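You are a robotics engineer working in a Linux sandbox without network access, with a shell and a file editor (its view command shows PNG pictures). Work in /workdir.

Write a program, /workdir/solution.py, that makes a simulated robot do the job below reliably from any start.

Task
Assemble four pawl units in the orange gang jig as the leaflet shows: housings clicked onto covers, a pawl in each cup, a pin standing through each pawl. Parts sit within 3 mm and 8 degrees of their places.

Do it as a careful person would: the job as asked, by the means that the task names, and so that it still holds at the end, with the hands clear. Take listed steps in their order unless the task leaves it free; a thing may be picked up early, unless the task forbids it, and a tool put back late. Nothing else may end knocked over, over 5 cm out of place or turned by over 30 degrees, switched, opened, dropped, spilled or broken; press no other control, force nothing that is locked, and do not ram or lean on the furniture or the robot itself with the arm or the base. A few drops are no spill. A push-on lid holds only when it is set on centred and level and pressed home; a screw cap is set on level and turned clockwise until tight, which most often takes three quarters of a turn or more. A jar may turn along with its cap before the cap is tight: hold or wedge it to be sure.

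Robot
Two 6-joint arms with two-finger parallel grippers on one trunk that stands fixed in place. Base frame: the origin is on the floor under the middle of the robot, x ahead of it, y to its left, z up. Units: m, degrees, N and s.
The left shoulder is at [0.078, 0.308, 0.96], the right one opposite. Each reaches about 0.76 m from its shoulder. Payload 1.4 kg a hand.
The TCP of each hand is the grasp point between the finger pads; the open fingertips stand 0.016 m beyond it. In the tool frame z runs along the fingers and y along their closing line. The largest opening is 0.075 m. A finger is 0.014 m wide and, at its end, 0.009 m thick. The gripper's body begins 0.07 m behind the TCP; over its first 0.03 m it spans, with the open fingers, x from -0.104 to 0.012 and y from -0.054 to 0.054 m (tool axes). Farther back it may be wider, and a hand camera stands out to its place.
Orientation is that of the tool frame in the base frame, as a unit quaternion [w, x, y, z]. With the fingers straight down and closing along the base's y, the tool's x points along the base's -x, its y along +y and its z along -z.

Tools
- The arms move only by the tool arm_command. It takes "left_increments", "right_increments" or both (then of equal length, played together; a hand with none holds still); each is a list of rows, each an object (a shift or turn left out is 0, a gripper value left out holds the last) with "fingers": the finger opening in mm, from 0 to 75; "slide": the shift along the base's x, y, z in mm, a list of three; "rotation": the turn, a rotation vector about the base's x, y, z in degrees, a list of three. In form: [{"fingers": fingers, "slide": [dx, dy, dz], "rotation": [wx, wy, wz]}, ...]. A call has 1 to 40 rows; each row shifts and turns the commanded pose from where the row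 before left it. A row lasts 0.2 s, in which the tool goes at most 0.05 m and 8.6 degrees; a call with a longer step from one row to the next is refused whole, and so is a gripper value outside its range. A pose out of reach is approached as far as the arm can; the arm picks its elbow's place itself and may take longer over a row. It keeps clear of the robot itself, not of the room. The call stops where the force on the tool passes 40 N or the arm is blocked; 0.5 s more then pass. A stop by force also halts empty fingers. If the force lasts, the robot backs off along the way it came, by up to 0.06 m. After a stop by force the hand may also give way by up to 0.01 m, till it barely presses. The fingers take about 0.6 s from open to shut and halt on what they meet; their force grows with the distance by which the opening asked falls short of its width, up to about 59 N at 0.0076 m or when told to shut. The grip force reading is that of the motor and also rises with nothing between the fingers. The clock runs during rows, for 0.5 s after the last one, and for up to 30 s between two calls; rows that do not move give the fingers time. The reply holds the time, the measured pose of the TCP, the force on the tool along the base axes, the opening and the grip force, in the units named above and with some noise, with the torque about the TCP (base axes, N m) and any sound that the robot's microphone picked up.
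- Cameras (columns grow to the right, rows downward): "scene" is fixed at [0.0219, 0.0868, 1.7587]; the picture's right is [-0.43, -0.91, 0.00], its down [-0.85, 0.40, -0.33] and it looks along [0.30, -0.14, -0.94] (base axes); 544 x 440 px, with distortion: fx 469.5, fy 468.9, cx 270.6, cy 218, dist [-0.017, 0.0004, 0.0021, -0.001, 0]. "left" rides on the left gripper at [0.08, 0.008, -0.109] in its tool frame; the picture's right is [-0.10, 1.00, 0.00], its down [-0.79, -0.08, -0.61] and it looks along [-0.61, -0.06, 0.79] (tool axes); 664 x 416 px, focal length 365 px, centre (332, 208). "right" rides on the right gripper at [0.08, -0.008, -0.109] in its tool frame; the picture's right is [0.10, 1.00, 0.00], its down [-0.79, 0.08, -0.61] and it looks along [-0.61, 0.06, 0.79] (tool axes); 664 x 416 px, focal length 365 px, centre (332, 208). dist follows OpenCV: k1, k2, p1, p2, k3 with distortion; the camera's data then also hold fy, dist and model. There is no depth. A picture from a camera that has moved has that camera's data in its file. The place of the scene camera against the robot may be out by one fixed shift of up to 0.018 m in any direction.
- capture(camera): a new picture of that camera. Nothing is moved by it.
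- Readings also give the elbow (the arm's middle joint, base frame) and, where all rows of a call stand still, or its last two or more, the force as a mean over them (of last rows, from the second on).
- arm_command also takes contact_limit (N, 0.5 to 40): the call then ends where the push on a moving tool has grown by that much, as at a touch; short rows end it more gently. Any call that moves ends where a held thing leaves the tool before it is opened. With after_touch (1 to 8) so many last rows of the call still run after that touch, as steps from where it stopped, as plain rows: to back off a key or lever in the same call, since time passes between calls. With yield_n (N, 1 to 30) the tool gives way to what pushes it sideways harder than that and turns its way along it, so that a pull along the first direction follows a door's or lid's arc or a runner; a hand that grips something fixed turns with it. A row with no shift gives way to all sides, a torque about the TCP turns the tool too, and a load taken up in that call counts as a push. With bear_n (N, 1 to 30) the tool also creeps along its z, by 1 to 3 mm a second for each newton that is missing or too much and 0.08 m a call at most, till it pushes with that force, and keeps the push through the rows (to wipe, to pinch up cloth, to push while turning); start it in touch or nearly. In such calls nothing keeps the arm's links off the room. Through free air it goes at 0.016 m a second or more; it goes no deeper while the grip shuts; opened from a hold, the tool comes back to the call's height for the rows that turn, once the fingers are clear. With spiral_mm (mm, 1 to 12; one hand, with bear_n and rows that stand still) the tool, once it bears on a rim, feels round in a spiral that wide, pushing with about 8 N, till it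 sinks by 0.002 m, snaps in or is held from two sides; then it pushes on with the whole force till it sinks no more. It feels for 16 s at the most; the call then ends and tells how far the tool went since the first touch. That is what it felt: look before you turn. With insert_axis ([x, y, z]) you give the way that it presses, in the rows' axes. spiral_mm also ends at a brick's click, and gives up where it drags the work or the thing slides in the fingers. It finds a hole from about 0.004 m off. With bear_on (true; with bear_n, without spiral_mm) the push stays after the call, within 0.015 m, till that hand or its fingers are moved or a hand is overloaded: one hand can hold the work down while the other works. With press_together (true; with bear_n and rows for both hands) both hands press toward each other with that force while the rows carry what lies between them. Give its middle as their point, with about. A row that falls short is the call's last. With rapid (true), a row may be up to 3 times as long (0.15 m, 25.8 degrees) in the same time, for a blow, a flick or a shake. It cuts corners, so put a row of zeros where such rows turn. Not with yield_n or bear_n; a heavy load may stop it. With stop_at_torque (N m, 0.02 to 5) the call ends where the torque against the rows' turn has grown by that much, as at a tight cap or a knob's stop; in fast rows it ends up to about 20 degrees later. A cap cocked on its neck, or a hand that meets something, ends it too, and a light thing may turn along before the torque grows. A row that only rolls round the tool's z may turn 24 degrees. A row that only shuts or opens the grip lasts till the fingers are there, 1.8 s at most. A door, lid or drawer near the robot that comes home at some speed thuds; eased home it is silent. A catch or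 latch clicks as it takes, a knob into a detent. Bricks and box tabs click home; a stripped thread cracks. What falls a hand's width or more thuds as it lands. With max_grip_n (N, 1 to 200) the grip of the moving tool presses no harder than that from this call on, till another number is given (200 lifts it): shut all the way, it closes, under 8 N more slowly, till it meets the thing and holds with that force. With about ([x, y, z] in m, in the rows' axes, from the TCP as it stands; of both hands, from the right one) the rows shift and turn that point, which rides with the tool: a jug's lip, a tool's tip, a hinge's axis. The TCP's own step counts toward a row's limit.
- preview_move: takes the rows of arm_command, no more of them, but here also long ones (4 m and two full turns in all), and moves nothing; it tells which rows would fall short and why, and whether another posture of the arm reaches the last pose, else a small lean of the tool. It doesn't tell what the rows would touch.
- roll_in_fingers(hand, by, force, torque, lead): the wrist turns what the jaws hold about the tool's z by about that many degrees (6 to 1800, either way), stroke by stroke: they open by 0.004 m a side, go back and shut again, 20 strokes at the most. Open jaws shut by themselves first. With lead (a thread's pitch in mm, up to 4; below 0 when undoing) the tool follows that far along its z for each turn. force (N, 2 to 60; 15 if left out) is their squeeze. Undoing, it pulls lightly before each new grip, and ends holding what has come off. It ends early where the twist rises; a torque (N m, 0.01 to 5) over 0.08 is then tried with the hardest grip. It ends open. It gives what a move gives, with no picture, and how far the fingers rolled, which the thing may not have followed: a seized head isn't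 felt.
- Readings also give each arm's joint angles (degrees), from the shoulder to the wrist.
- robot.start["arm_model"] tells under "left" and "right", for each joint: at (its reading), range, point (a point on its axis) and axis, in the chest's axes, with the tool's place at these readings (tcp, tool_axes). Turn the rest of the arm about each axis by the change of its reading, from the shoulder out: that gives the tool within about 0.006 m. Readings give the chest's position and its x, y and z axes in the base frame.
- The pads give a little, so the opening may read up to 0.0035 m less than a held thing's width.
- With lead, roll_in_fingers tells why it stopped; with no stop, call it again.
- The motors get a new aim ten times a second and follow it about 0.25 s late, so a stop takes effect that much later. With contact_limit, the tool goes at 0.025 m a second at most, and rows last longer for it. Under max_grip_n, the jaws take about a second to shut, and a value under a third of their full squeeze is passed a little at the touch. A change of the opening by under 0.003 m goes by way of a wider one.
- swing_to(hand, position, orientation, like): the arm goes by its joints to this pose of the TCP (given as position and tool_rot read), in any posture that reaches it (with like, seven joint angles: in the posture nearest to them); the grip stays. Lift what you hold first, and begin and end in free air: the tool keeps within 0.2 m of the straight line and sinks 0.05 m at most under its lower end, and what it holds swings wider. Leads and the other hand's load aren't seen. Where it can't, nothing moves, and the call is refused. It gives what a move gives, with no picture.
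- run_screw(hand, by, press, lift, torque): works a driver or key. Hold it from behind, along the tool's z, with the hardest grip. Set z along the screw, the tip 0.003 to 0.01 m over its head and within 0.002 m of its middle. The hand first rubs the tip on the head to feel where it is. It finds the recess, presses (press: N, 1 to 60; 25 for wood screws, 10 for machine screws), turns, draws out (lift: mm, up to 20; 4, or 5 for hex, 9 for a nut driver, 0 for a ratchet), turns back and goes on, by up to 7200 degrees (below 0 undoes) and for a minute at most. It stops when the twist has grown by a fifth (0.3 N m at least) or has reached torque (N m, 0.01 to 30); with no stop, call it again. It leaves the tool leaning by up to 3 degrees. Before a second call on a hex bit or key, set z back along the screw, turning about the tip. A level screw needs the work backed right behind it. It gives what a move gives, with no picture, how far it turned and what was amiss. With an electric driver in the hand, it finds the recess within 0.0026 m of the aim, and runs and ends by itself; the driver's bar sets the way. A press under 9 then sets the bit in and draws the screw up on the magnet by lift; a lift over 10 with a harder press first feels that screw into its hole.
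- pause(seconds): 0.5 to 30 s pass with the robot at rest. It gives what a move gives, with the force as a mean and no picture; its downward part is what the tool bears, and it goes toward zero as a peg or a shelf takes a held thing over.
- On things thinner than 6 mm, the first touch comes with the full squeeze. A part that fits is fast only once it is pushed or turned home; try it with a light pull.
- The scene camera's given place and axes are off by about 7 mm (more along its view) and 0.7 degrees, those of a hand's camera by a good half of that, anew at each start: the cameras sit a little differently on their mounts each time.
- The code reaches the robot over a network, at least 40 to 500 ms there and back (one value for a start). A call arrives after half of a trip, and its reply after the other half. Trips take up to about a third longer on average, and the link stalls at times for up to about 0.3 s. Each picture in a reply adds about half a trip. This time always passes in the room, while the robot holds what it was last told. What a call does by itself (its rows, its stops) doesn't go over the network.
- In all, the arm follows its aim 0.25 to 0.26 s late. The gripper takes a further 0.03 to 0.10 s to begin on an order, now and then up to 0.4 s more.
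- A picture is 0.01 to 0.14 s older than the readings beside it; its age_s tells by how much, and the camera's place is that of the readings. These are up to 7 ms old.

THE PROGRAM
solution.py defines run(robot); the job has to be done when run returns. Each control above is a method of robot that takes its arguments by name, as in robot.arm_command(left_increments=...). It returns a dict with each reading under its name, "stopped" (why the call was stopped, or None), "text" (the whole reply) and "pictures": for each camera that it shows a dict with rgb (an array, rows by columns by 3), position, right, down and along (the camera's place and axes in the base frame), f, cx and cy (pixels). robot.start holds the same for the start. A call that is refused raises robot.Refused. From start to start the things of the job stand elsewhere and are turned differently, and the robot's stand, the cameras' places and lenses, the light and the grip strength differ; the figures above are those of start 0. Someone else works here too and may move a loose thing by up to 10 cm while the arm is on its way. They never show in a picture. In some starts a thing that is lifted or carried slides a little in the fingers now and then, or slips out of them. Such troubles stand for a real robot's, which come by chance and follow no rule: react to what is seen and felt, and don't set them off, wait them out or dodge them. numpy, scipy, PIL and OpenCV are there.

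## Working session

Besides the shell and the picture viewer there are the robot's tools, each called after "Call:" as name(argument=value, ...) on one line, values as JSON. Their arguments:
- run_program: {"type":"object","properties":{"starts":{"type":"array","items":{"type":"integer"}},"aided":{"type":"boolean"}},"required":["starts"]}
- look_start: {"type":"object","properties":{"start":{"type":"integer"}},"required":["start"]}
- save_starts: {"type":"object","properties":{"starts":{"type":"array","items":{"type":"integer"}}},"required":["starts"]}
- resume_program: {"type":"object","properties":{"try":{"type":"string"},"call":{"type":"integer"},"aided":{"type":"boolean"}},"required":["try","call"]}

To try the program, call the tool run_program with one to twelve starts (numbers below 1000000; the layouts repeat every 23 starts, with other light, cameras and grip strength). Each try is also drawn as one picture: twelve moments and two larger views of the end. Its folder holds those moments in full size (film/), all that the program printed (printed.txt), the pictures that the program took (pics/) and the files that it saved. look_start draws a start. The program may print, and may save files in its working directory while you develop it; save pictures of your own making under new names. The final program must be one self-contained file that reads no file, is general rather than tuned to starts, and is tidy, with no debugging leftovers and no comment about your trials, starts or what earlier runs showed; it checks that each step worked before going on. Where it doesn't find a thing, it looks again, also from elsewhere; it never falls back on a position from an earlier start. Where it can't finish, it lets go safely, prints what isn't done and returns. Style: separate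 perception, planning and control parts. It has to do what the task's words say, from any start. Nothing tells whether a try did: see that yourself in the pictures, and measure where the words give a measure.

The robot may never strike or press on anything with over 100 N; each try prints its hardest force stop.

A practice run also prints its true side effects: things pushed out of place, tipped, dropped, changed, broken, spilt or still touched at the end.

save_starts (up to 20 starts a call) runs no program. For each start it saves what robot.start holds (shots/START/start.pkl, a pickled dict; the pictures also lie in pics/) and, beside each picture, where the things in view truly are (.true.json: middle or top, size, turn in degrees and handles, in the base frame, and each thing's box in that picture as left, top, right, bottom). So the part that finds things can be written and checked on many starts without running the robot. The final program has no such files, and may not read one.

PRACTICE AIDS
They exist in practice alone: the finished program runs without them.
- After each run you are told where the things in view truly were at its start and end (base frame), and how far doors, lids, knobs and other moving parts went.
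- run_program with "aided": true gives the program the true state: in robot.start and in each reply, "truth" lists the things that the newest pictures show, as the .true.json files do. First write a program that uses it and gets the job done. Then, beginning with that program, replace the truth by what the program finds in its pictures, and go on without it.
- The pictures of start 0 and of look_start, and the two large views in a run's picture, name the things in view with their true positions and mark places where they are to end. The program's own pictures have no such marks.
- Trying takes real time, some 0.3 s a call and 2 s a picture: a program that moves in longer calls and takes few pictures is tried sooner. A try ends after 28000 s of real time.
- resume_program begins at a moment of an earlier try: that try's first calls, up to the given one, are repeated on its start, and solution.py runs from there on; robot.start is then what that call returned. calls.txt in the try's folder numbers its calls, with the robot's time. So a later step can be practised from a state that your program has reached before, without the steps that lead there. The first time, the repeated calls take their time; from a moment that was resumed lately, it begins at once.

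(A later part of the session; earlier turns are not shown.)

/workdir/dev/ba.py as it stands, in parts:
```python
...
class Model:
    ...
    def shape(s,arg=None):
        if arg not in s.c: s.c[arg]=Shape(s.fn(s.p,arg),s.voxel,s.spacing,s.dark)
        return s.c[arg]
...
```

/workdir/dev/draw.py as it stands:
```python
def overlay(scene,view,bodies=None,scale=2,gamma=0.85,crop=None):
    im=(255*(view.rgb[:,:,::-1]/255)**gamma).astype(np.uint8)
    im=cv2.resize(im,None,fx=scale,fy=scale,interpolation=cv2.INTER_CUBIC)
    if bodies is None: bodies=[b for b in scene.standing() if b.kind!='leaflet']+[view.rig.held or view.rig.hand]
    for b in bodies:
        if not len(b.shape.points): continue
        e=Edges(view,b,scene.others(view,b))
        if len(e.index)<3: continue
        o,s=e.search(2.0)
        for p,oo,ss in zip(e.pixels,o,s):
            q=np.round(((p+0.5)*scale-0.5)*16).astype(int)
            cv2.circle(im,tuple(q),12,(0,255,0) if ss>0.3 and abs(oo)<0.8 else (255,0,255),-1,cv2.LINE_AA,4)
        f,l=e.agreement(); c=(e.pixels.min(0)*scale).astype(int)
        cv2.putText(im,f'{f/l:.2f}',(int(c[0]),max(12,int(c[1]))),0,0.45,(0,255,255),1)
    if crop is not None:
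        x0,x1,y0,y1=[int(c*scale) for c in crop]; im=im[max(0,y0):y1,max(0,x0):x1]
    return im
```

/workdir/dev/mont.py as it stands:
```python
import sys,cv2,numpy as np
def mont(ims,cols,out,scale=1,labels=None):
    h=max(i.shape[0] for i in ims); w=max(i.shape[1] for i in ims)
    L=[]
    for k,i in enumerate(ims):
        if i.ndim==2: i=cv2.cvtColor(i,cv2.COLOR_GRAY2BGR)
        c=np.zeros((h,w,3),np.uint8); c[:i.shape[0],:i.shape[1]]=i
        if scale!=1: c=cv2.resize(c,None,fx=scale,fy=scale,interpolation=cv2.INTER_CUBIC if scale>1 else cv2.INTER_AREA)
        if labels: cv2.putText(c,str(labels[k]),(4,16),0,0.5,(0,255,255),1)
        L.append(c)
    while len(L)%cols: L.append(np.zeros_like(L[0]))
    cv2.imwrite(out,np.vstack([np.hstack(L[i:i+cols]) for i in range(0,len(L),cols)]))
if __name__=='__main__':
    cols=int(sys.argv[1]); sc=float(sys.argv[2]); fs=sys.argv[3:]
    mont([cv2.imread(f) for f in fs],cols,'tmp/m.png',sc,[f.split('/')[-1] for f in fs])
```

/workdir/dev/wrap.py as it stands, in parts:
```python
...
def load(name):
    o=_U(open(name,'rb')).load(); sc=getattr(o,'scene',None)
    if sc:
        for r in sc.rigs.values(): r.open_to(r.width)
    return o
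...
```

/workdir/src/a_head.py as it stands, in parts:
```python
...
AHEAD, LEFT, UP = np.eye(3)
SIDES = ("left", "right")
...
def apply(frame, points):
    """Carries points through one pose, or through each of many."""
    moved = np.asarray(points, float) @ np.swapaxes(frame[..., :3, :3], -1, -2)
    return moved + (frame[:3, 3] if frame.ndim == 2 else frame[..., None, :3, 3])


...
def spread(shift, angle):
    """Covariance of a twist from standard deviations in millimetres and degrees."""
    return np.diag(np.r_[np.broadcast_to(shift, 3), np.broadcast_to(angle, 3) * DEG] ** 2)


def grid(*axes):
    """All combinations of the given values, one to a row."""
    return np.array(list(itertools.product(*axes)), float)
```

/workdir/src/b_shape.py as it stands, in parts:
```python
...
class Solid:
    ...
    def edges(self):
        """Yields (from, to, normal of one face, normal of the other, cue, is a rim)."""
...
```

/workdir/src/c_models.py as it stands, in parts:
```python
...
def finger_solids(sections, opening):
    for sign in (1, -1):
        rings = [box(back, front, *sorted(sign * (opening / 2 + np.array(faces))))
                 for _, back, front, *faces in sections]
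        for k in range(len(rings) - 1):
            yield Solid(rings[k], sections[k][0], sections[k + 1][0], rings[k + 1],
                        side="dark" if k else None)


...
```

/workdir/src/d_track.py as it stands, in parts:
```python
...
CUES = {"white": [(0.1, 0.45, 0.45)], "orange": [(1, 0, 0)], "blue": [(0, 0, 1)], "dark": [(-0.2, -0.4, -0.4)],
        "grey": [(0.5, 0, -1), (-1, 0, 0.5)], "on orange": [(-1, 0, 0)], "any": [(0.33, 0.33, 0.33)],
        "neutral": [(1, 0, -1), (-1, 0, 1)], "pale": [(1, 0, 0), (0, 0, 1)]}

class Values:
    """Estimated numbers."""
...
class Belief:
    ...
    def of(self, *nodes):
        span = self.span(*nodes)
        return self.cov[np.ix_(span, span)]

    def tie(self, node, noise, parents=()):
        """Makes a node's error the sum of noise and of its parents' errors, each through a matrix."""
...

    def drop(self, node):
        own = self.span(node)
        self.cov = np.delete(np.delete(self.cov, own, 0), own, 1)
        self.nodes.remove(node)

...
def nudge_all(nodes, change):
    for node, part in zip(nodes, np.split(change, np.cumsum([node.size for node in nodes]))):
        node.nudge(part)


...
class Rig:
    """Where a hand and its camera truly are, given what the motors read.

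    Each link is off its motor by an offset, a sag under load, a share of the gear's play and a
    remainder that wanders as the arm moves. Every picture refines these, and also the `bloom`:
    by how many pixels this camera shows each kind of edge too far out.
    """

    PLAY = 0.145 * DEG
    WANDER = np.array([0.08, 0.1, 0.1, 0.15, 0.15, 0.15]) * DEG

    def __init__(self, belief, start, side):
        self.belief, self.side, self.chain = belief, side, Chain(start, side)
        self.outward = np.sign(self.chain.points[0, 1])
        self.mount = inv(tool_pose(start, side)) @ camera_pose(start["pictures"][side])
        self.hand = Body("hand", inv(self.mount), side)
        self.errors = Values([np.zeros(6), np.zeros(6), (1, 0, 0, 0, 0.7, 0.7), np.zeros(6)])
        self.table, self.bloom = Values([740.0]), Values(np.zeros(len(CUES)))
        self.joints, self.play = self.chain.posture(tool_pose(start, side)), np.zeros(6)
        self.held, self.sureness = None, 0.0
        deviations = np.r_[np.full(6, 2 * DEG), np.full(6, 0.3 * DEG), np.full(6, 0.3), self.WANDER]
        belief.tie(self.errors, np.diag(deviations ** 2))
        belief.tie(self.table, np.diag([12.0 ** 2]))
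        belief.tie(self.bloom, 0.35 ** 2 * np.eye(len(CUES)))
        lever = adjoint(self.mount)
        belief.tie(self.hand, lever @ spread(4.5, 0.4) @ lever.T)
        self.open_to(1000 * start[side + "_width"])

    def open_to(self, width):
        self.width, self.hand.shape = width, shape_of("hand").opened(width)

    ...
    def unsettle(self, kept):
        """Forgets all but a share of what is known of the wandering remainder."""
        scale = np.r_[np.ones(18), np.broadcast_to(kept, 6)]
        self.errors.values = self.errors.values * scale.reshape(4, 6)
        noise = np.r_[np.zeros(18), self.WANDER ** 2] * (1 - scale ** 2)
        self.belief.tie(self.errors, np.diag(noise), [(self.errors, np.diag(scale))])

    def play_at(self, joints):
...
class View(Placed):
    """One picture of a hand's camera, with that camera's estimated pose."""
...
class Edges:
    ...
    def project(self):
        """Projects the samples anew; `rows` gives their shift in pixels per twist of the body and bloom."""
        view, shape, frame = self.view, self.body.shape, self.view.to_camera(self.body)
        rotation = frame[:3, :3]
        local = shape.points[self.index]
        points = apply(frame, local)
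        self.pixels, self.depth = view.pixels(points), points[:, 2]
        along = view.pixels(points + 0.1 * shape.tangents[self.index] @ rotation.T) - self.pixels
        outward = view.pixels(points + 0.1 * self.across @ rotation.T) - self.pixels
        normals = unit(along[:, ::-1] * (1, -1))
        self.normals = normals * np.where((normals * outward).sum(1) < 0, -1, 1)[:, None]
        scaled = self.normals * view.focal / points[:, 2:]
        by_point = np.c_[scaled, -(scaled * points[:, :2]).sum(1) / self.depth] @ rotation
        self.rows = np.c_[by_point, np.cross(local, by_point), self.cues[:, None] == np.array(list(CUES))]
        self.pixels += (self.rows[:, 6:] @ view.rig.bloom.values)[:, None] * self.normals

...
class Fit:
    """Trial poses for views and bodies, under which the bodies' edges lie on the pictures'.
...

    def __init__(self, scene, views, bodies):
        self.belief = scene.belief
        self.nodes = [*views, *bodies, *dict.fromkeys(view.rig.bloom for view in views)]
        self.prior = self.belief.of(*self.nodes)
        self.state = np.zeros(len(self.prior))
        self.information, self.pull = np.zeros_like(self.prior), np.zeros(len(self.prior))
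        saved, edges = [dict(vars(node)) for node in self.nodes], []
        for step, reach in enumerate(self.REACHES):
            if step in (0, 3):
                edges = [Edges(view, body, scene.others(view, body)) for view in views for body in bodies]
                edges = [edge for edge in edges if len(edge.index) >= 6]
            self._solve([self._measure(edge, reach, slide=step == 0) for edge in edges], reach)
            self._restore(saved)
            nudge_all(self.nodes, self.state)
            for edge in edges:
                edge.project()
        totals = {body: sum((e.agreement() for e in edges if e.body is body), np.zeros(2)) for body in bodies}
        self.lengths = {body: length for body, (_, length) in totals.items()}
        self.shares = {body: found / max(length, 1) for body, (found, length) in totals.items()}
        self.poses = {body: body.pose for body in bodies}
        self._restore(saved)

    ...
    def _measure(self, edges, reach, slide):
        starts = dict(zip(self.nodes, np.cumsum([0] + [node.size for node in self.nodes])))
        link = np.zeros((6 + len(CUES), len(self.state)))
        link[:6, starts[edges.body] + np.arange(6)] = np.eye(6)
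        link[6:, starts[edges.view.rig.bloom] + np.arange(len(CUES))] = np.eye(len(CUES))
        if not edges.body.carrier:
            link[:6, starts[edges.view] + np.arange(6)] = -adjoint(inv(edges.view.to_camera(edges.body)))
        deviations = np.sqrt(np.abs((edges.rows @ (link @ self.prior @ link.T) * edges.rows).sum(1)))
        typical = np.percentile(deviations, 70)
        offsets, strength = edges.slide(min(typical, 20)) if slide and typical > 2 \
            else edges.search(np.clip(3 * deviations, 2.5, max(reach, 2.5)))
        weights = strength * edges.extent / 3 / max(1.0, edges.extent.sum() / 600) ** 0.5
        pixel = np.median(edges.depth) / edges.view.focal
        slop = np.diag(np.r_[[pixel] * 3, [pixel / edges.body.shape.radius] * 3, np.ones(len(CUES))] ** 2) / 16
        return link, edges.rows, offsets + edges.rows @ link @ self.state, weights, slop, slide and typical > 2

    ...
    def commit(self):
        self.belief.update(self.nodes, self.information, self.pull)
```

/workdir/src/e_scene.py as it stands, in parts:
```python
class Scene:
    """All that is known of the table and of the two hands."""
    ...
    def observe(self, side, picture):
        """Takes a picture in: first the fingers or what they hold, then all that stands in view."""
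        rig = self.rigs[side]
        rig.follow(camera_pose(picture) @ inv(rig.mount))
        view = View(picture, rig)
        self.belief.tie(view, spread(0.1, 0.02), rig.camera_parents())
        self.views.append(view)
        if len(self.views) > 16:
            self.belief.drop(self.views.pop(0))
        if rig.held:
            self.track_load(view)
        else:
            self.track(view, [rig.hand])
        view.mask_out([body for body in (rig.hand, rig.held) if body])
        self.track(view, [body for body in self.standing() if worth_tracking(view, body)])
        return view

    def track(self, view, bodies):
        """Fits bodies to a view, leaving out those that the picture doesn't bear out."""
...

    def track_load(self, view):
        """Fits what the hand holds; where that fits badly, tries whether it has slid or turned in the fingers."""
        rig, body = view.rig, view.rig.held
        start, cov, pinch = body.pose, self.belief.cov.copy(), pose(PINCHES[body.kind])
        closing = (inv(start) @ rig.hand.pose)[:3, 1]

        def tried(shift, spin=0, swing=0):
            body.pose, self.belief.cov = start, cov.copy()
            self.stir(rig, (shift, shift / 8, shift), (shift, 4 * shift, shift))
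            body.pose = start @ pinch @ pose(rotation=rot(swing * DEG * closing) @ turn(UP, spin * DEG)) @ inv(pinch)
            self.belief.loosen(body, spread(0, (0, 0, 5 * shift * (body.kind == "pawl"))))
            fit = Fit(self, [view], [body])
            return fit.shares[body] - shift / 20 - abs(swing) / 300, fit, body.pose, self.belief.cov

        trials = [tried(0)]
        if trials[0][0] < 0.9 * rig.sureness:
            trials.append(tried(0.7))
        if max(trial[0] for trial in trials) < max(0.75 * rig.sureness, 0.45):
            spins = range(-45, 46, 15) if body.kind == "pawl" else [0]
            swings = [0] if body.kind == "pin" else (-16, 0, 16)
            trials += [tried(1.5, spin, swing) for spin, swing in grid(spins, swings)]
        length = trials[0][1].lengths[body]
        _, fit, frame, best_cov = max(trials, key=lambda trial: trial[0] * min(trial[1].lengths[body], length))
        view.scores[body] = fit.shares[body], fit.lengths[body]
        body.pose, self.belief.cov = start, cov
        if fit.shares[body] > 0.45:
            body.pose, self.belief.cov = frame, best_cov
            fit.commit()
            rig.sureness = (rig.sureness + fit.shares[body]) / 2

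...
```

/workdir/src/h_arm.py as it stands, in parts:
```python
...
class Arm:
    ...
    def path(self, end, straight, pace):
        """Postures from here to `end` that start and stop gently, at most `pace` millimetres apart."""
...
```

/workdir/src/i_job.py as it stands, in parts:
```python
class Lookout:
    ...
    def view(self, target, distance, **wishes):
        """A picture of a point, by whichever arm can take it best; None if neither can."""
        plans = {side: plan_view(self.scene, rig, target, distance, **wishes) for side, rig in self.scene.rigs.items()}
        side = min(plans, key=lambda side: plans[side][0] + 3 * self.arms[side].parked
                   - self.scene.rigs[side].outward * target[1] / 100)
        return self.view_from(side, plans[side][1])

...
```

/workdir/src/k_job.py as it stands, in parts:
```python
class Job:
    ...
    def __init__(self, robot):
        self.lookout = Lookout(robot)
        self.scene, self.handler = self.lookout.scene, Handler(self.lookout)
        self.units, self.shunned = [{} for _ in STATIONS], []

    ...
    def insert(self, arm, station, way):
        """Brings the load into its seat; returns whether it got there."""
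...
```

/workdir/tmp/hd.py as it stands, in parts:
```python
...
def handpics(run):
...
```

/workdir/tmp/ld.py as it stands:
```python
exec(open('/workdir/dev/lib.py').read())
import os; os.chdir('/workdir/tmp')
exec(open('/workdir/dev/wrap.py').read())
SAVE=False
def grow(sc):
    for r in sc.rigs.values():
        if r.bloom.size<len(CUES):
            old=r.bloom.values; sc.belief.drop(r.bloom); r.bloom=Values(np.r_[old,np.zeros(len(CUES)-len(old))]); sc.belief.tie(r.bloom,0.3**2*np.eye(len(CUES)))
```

View /workdir/tmp/m.png

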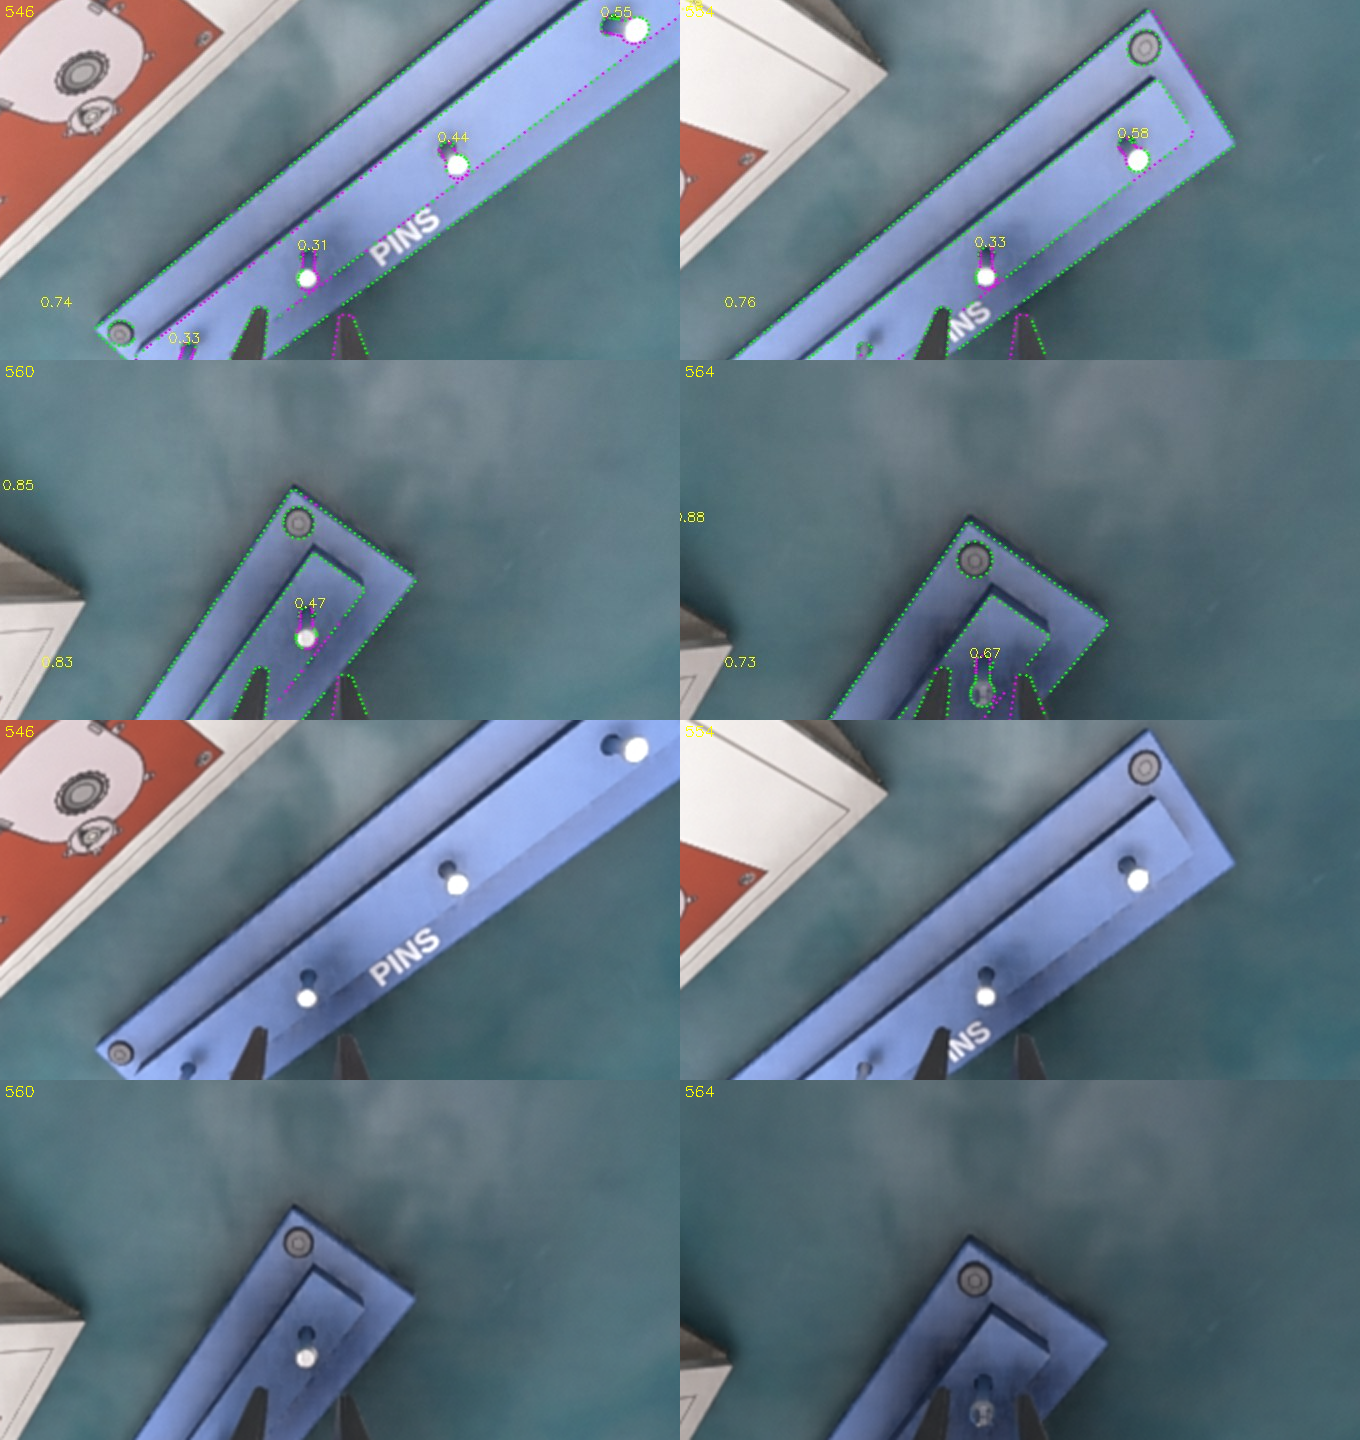

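```bash
cd /workdir; cat tmp/hd.py tmp/v9.py; cat dev/lib.py; head -12 runs/026_start35/log.txt | cut -c1-150; ls runs; ls shots | head -50 | tr '\n' ' '
```

```text
exec(open('/workdir/tmp/ld.py').read())
import re
sys.path.insert(0,'/workdir/tmp'); from raw import picmap
def handpics(run):
    pm=picmap(run); w={'left':75,'right':75}; last=None
    for l in open(run+'/log.txt'):
        m=re.match(r'\[(\d+) \S+ (\w+) (\S+)',l)
        if not m: continue
        n,k,a=int(m[1]),m[2],m[3]
        if k=='move': last='left' if a=='l' else 'right'; w[last]=float(l.split()[-1])
        if k=='fingers': w[last]=float(l.split()[4])
        if k=='look' and 'han' in l:
            f=pm[n]; p=json.load(open(f[:-3]+'json')); p['rgb']=cv2.imread(f)[:,:,::-1].copy(); yield n,a,w[a],p
exec(open('/workdir/tmp/hd.py').read())
st=pickle.load(open('/workdir/shots/0/start.pkl','rb'))
CUES['f1']=[(1,-0.7,-0.7),(-0.6,0,0.2)]
sh=shape_of('hand'); sh.cues=np.array(['f1']*len(sh.cues))
for r in (35,46):
    for k,(n,side,w,p) in enumerate(handpics(f'/workdir/runs/026_start{r}')):
        if n<8 or (k%9 if side=='left' else k%4) or (r==35 and side=='left'): continue
        sc=Scene(st); rig=sc.rigs[side]; best=[]
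        for dw in (-1,0,1):
            rig.open_to(w+dw); v=View(p,rig); sc.belief.tie(v,spread(1,1)); f=Fit(sc,[v],[rig.hand]); best.append((round(f.shares[rig.hand],2),apply(f.poses[rig.hand],16*UP).round(1)))
        print(r,n,side,w,*best)
import sys,pickle,os,glob,json,time
sys.path.insert(0,'/workdir/dev')
for _f in sorted(glob.glob('/workdir/src/*.py')):
    exec(compile(open(_f).read(),_f,'exec'))
from mont import mont
np.set_printoptions(precision=2,suppress=True,linewidth=170)
exec(open('/workdir/dev/draw.py').read())
[1 0s] look left 0.1s shift [6.45 0.76] han0.64/690
[2 0s] look right 0.1s shift [6.51 0.82] han0.87/705
[3 20s] move r [ 270. -450.  240.] by 212.6 err [ 0.27 -1.95  1.02] rot [-0.14 -0.01 -0.01] F [1.2, 0.0, 0.0] w 75.0
[4 22s] move l [297.6 375.5 206.9] by 54.2 err [0.06 0.86 0.54] rot [ 0.2  -0.07 -0.13] F [0.9, 1.0, 0.6] w 75.0
[5 22s] look left 0.4s shift [10.1   2.17] han0.57/693 hou0.77/615 hou0.78/636 hou0.85/114 hou0.73/342 jig0.43/624
[6 31s] move l [297.5  55.7 207. ] by 313.8 err [-1.78 -0.4   0.34] rot [-0.14  0.64  0.13] F [-1.2, 1.4, -0.3] w 75.0
[7 31s] look left 0.5s shift [10.63  1.24] han0.59/694 hou0.92/132 hou0.73/702 hou0.49/264 hou0.74/213 jig0.46/1797 cov0.88/306 cov0.89/267
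[8 37s] move l [401.5 116.7 196. ] by 111.9 err [ 0.63  0.24 -0.5 ] rot [0.01 0.18 0.13] F [-2.2, 0.5, -0.2] w 75.0
[9 37s] look left 0.3s shift [0.49 0.49] han0.59/693 hou0.98/21 hou0.77/723 hou0.87/366 jig0.59/2050 rac0.88/393
[10 44s] move l [421.4 376.7 196.1] by 260.2 err [-0.12 -0.22 -2.1 ] rot [0.12 0.43 0.16] F [1.6, 0.5, 0.3] w 75.0
[11 44s] look left 0.3s shift [1.71 0.36] han0.58/691 hou0.95/117 hou0.80/549 hou0.75/519 jig0.37/87 str0.82/324
[12 50s] move l [470.2 331.3 269. ] by 100.0 err [-0.66 -1.45  2.18] rot [-0.02 -0.11 -0.2 ] F [-1.2, 0.2, -0.8] w 75.0
002_start1
004_start0
005_start0
006_start11
007_start0
007_start11
007_start5
008_start23
008_start24
008_start25
008_start26
008_start27
008_start28
008_start29
008_start30
008_start31
008_start32
008_start33
008_start34
009_start0
010_start0
011_start0
012_start0
012_start5
013_start12
014_start12
015_start12
016_start12
017_start12
018_start12
019_start12
020_start12
021_start12
022_start12
023_start12
024_start12
025_start12
026_start35
026_start46
026_start47
026_start51
0 1 10 11 12 13 14 15 16 17 18 19 2 20 21 22 23 24 3 4 46 47 5 6 7 8 9 
```

```bash
cd /workdir; cp -r src src_bak2; cat > tmp/e5.py <<'EOF'
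import sys; sys.path.insert(0,'/workdir'); from ed import *
sub('d_','''"neutral": [(1, 0, -1), (-1, 0, 1)], "pale": [(1, 0, 0), (0, 0, 1)]}''','''"neutral": [(1, 0, -1), (-1, 0, 1)], "pale": [(1, 0, 0), (0, 0, 1)],
        "finger": [(1, -0.7, -0.7), (-0.6, 0, 0.2)]}''')
sub('c_','side="dark" if k else None','side="finger" if k else None')
sub('d_','''    def drop(self, node):''','''    def fade(self, node, kept, deviations):
        """Forgets all but a share of what is known of each of a node's values."""
        node.values = node.values * kept.reshape(node.values.shape)
        self.tie(node, np.diag(np.square(deviations) * (1 - kept ** 2)), [(node, np.diag(kept))])

    def drop(self, node):''')
sub('d_','''        scale = np.r_[np.ones(18), np.broadcast_to(kept, 6)]
        self.errors.values = self.errors.values * scale.reshape(4, 6)
        noise = np.r_[np.zeros(18), self.WANDER ** 2] * (1 - scale ** 2)
        self.belief.tie(self.errors, np.diag(noise), [(self.errors, np.diag(scale))])
''','''        self.belief.fade(self.errors, np.r_[np.ones(18), np.broadcast_to(kept, 6)], np.tile(self.WANDER, 4))
''')
sub('d_','''    by how many pixels this camera shows each kind of edge too far out.''','''    by how many pixels this camera shows each kind of edge too far out and, last, by how many
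    millimetres the fingers are wider open than they read.''')
sub('d_','Values(np.zeros(len(CUES)))','Values(np.zeros(len(CUES) + 1))')
sub('d_','0.35 ** 2 * np.eye(len(CUES)))','0.35 ** 2 * np.eye(self.bloom.size))')
sub('d_','''        self.rows = np.c_[by_point, np.cross(local, by_point), self.cues[:, None] == np.array(list(CUES))]''',
'''        self.rows = np.c_[by_point, np.cross(local, by_point), self.cues[:, None] == np.array(list(CUES)),
                          (self.cues == "finger") * np.sign(local[:, 1]) * by_point[:, 1] / 2]''')
sub('d_','''        link = np.zeros((6 + len(CUES), len(self.state)))
        link[:6, starts[edges.body] + np.arange(6)] = np.eye(6)
        link[6:, starts[edges.view.rig.bloom] + np.arange(len(CUES))] = np.eye(len(CUES))
''','''        bloom = edges.view.rig.bloom
        link = np.zeros((6 + bloom.size, len(self.state)))
        link[:6, starts[edges.body] + np.arange(6)] = np.eye(6)
        link[6:, starts[bloom] + np.arange(bloom.size)] = np.eye(bloom.size)
''')
sub('d_','''[pixel / edges.body.shape.radius] * 3, np.ones(len(CUES))] ** 2) / 16''','''[pixel / edges.body.shape.radius] * 3, np.ones(bloom.size)] ** 2) / 16''')
sub('e_','''            self.track(view, [rig.hand])
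''','''            self.track_hand(view)
''')
sub('e_','''    def track_load(self, view):''','''    def track_hand(self, view):
        """Fits the fingers; while their place is open to doubt, from several starting points."""
        rig, hand = view.rig, view.rig.hand
        self.belief.fade(rig.bloom, np.r_[np.ones(len(CUES)), 0], 0.6)
        doubt = np.sqrt(np.diag(self.belief.of(hand))[:2])
        shifts = grid((-1, 0, 1), (-1, 0, 1)) * doubt if doubt.min() > 1 else np.zeros((1, 2))
        fit = max((Fit(self, [view], [hand], np.r_[np.zeros(6), shift]) for shift in shifts),
                  key=lambda fit: fit.shares[hand])
        view.scores[hand] = fit.shares[hand], fit.lengths[hand]
        if fit.shares[hand] > 0.62:
            fit.commit()

    def track_load(self, view):''')
sub('d_','''    def __init__(self, scene, views, bodies):''','''    def __init__(self, scene, views, bodies, first_guess=()):''')
sub('d_','''        self.state = np.zeros(len(self.prior))
''','''        self.state = np.r_[first_guess, np.zeros(len(self.prior) - len(first_guess))]
''')
sub('d_','''        for step, reach in enumerate(self.REACHES):
''','''        nudge_all(self.nodes, self.state)
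        for step, reach in enumerate(self.REACHES):
''')
EOF
python3 tmp/e5.py
cat > tmp/v9.py <<'EOF'
exec(open('/workdir/tmp/hd.py').read())
# first pictures of all saved starts
for d in sorted(glob.glob('/workdir/shots/*'),key=lambda d:int(d.split('/')[-1])):
    st=pickle.load(open(d+'/start.pkl','rb')); sc=Scene(st); out=[]
    for side in SIDES:
        t=time.time(); v=sc.observe(side,st['pictures'][side]); h=sc.rigs[side].hand
        out.append(f"{v.scores[h][0]:.2f} {apply(h.pose,16*UP).round(1)} gap {sc.rigs[side].bloom.values[-2:].round(2)} {time.time()-t:.1f}s")
    print(d[-2:],*out)
EOF
python3 tmp/v9.py
```

```text
/0 0.92 [  7.   -6.2 150. ] gap [ 0.1  -0.03] 0.8s 0.90 [ -1.3  -8.3 144.9] gap [0.1  0.04] 0.9s
/1 0.94 [ -1.5  -4.6 144.8] gap [0.07 0.23] 0.9s 0.89 [  2.1 -13.  140.4] gap [0.11 0.2 ] 1.0s
/2 0.90 [  1.7 -14.4 140.2] gap [0.1  0.28] 1.3s 0.90 [  0.5 -11.7 151.5] gap [0.13 0.07] 1.2s
/3 0.91 [ -2.8  -7.1 148.3] gap [-0.1  -0.08] 1.4s 0.90 [ -1.4 -11.5 152.6] gap [0.03 0.  ] 1.1s
/4 0.91 [  1.2 -15.2 149.6] gap [0.03 0.11] 1.0s 0.90 [ -0.5 -14.8 146. ] gap [0.15 0.13] 0.9s
/5 0.80 [ -2.3  -7.2 156.6] gap [ 0.07 -0.23] 0.9s 0.89 [ -0.9 -11.3 150.8] gap [ 0.03 -0.04] 1.1s
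/6 0.86 [ -3.  -12.  148.6] gap [0.05 0.06] 1.0s 0.90 [ -1.4 -12.6 140.9] gap [0.08 0.21] 1.0s
/7 0.84 [  0.3  -9.4 145.8] gap [0.08 0.08] 1.0s 0.91 [ -0.6 -14.8 145. ] gap [0.11 0.15] 1.0s
/8 0.86 [  0.4 -12.8 148.2] gap [0.09 0.12] 1.0s 0.88 [  3.6 -11.4 136.2] gap [0.22 0.33] 1.0s
/9 0.92 [  0.3  -6.3 151.9] gap [ 0.06 -0.01] 0.9s 0.91 [ -0.1 -14.8 145.3] gap [0.17 0.02] 0.9s
10 0.88 [  5.1 -10.1 145.4] gap [ 0.07 -0.02] 1.0s 0.92 [  0.6 -12.3 143.8] gap [0.06 0.28] 1.0s
11 0.91 [ -3.2 -16.3 146.5] gap [0.07 0.02] 1.0s 0.90 [  0.9  -8.3 146.8] gap [-0.    0.23] 0.9s
12 0.82 [ -5.2 -11.8 144.6] gap [0.05 0.12] 0.9s 0.89 [ -3.9 -10.1 150.6] gap [ 0.11 -0.11] 0.9s
13 0.80 [  3.3 -12.  154.4] gap [-0.03 -0.19] 1.0s 0.90 [ -1.  -11.6 150.6] gap [ 0.12 -0.08] 0.9s
14 0.91 [ -1.5 -13.5 141.9] gap [0.08 0.3 ] 0.9s 0.92 [  2.1 -15.2 150. ] gap [ 0.11 -0.06] 0.9s
15 0.91 [ -1.  -12.  147.9] gap [0.05 0.08] 0.9s 0.89 [  2.6 -14.2 146.8] gap [0.13 0.17] 0.9s
16 0.81 [ -5.2 -10.4 152.3] gap [ 0.1  -0.09] 0.9s 0.90 [ -0.8 -14.1 142.1] gap [0.1  0.28] 0.8s
17 0.90 [  0.3 -15.1 147.3] gap [0.04 0.18] 0.9s 0.90 [  0.4 -11.7 145.8] gap [0.08 0.09] 1.0s
18 0.90 [ -1.1 -14.1 143.8] gap [0.16 0.29] 1.0s 0.91 [ -1.7 -16.7 147.6] gap [0.11 0.04] 1.1s
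19 0.86 [ -2.9 -12.7 145.6] gap [0.21 0.1 ] 1.0s 0.91 [ -0.9 -15.2 146.7] gap [0.05 0.05] 0.9s
20 0.85 [ -5.1 -12.7 145.9] gap [0.06 0.2 ] 0.9s 0.90 [ -3.2 -12.7 146. ] gap [0.15 0.08] 1.0s
21 0.82 [ -2.7 -12.5 140.4] gap [0.1  0.41] 0.9s 0.89 [  0.7 -17.3 147.6] gap [0.01 0.26] 0.9s
22 0.83 [ -0.3 -11.8 148.5] gap [-0.02  0.05] 1.0s 0.90 [  1.7 -14.  150.6] gap [ 0.06 -0.15] 0.9s
23 0.90 [  3.3 -15.3 149.2] gap [0.1  0.13] 1.0s 0.90 [  2.2 -12.7 134.2] gap [0.16 0.42] 0.9s
24 0.91 [  2.2 -10.9 147.4] gap [-0.02  0.11] 0.9s 0.89 [ -6.7 -14.4 143.2] gap [0.04 0.12] 0.9s
46 0.90 [  0.8 -15.1 150.4] gap [0.13 0.05] 0.9s 0.89 [  5.7 -13.4 143.5] gap [0.1  0.17] 0.9s
47 0.90 [  0.8 -13.3 147.1] gap [-0.01  0.15] 0.8s 0.88 [ -0.5  -8.2 149.8] gap [-0.   -0.01] 0.8s
```

```bash
cd /workdir; cat > tmp/v9.py <<'EOF'
exec(open('/workdir/tmp/hd.py').read())
st=pickle.load(open('/workdir/shots/0/start.pkl','rb'))
for r in (35,46,47):
    sc=Scene(st); rows={s:[] for s in SIDES}
    for k,(n,side,w,p) in enumerate(handpics(f'/workdir/runs/026_start{r}')):
        rig=sc.rigs[side]; rig.open_to(w); v=View(p,rig); sc.belief.tie(v,spread(1,1)); sc.track_hand(v); sc.belief.drop(v)
        rows[side].append((n,w,v.scores[rig.hand][0],rig.bloom.values[-1],*apply(rig.hand.pose,16*UP),rig.bloom.values[-2]))
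    for s in SIDES:
        a=np.array(rows[s]); print(r,s,len(a),'share pct',np.percentile(a[:,2],[0,10,50,90]))
        print(a[np.linspace(0,len(a)-1,9).astype(int)])
        for lo,hi in ((0,20),(20,74),(74,76)):
            m=(a[:,1]>=lo)&(a[:,1]<hi)
            if m.any(): print('  w',lo,hi,m.sum(),'share',a[m,2].mean().round(2),'gap',a[m,3].mean().round(2),a[m,3].std().round(2))
EOF
python3 tmp/v9.py
```

```text
35 left 123 share pct [0.59 0.74 0.83 0.88]
[[  1.    75.     0.84   0.13  -5.05 -11.06 143.12   0.08]
 [203.    38.2    0.87  -0.08  -5.06 -11.02 143.04   0.13]
 [310.    16.     0.62  -0.04  -5.05 -10.99 143.01   0.14]
 [412.    15.8    0.81  -0.03  -5.04 -10.98 142.92   0.13]
 [515.    15.8    0.83   0.16  -5.02 -10.96 142.71   0.1 ]
 [590.    16.2    0.84  -0.17  -5.01 -10.94 142.56   0.08]
 [660.    16.1    0.83  -0.02  -5.01 -10.93 142.42   0.06]
 [803.    15.9    0.88   0.08  -5.   -10.92 142.28   0.04]
 [899.    74.7    0.79  -0.02  -4.99 -10.91 142.18   0.04]]
  w 0 20 91 share 0.81 gap 0.01 0.12
  w 20 74 16 share 0.82 gap 0.01 0.08
  w 74 76 16 share 0.86 gap 0.03 0.07
35 right 56 share pct [0.48 0.63 0.79 0.89]
[[   2.     75.      0.88   -0.04    5.54  -12.87  147.75    0.14]
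 [  28.     75.      0.9     0.      5.55  -12.92  147.82    0.18]
 [  68.     75.      0.84   -0.08    5.55  -12.97  147.88    0.17]
 [  98.     74.4     0.87   -0.07    5.55  -12.98  147.89    0.15]
 [ 907.     15.4     0.65   -0.05    5.57  -13.01  147.9     0.13]
 [ 951.     13.3     0.8     0.05    5.56  -13.01  147.9     0.15]
 [1025.     12.7     0.76   -0.08    5.55  -12.99  147.89    0.17]
 [1095.     13.1     0.76   -0.16    5.55  -12.99  147.9     0.19]
 [1128.     12.3     0.78    0.07    5.55  -12.98  147.89    0.19]]
  w 0 20 25 share 0.74 gap -0.0 0.09
  w 20 74 2 share 0.85 gap -0.04 0.02
  w 74 76 29 share 0.8 gap -0.01 0.07
46 left 57 share pct [0.76 0.8  0.85 0.91]
[[  1.    75.     0.9    0.08   0.81 -15.16 150.35   0.11]
 [154.    38.     0.84   0.23   0.8  -15.27 150.57   0.13]
 [194.    38.6    0.84  -0.1    0.79 -15.28 150.58   0.12]
 [263.    38.2    0.83   0.25   0.79 -15.26 150.54   0.11]
 [297.    15.4    0.87  -0.04   0.8  -15.27 150.55   0.11]
 [370.    15.9    0.85   0.16   0.8  -15.25 150.5    0.11]
 [442.    16.1    0.83  -0.1    0.81 -15.24 150.45   0.11]
 [470.    15.8    0.84   0.22   0.81 -15.22 150.36   0.12]
 [490.    15.     0.79   0.23   0.81 -15.22 150.35   0.12]]
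  w 0 20 24 share 0.83 gap 0.07 0.12
  w 20 74 18 share 0.85 gap 0.08 0.15
  w 74 76 15 share 0.9 gap 0.1 0.09
46 right 31 share pct [0.56 0.66 0.77 0.89]
[[  2.    75.     0.9    0.17   5.72 -13.39 143.7    0.1 ]
 [ 23.    74.9    0.9    0.21   5.69 -13.45 143.54   0.11]
 [ 33.    74.9    0.82   0.25   5.68 -13.45 143.42   0.11]
 [ 46.    74.9    0.68   0.22   5.67 -13.47 143.23   0.13]
 [ 73.    75.     0.56   0.     5.66 -13.47 143.17   0.16]
 [ 93.    75.3    0.84  -0.27   5.67 -13.48 143.25   0.18]
 [104.    75.3    0.7   -0.23   5.67 -13.5  143.39   0.18]
 [127.    74.8    0.87   0.12   5.67 -13.49 143.36   0.18]
 [149.    74.8    0.73   0.1    5.67 -13.49 143.32   0.18]]
  w 20 74 1 share 0.84 gap 0.18 0.0
  w 74 76 30 share 0.77 gap 0.08 0.18
47 left 69 share pct [0.62 0.73 0.84 0.9 ]
[[  1.    75.     0.9    0.24   0.77 -13.37 147.37  -0.01]
 [160.    38.3    0.63  -0.09   0.76 -13.25 146.98  -0.02]
 [216.    38.2    0.84   0.24   0.76 -13.2  146.9    0.04]
 [271.    74.6    0.9    0.04   0.77 -13.2  146.84   0.04]
 [336.    15.9    0.87   0.06   0.78 -13.19 146.82   0.04]
 [406.    15.7    0.83  -0.02   0.78 -13.19 146.81   0.03]
 [463.    74.6    0.9    0.31   0.79 -13.18 146.83   0.03]
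 [481.    74.6    0.89   0.22   0.79 -13.19 146.78   0.03]
 [541.    74.8    0.88  -0.05   0.79 -13.18 146.72   0.03]]
  w 0 20 23 share 0.81 gap 0.03 0.09
  w 20 74 18 share 0.78 gap 0.08 0.17
  w 74 76 28 share 0.88 gap 0.18 0.12
47 right 34 share pct [0.36 0.76 0.85 0.9 ]
[[  2.    75.     0.88   0.03  -0.55  -8.16 149.58  -0.04]
 [ 24.    75.2    0.91  -0.07  -0.54  -8.1  149.57   0.08]
 [ 35.    75.2    0.77  -0.09  -0.54  -8.11 149.67   0.07]
 [ 66.    74.1    0.86   0.23  -0.54  -8.11 149.55   0.07]
 [ 90.    74.3    0.89   0.06  -0.54  -8.13 149.59   0.08]
 [124.    74.4    0.9    0.05  -0.54  -8.14 149.6    0.08]
 [153.    67.5    0.88  -0.03  -0.54  -8.16 149.67   0.06]
 [562.    13.1    0.78   0.02  -0.55  -8.14 149.65   0.07]
 [622.    75.1    0.85   0.02  -0.55  -8.14 149.64   0.07]]
  w 0 20 7 share 0.73 gap 0.01 0.06
  w 20 74 4 share 0.86 gap 0.03 0.2
  w 74 76 23 share 0.85 gap 0.02 0.09
```

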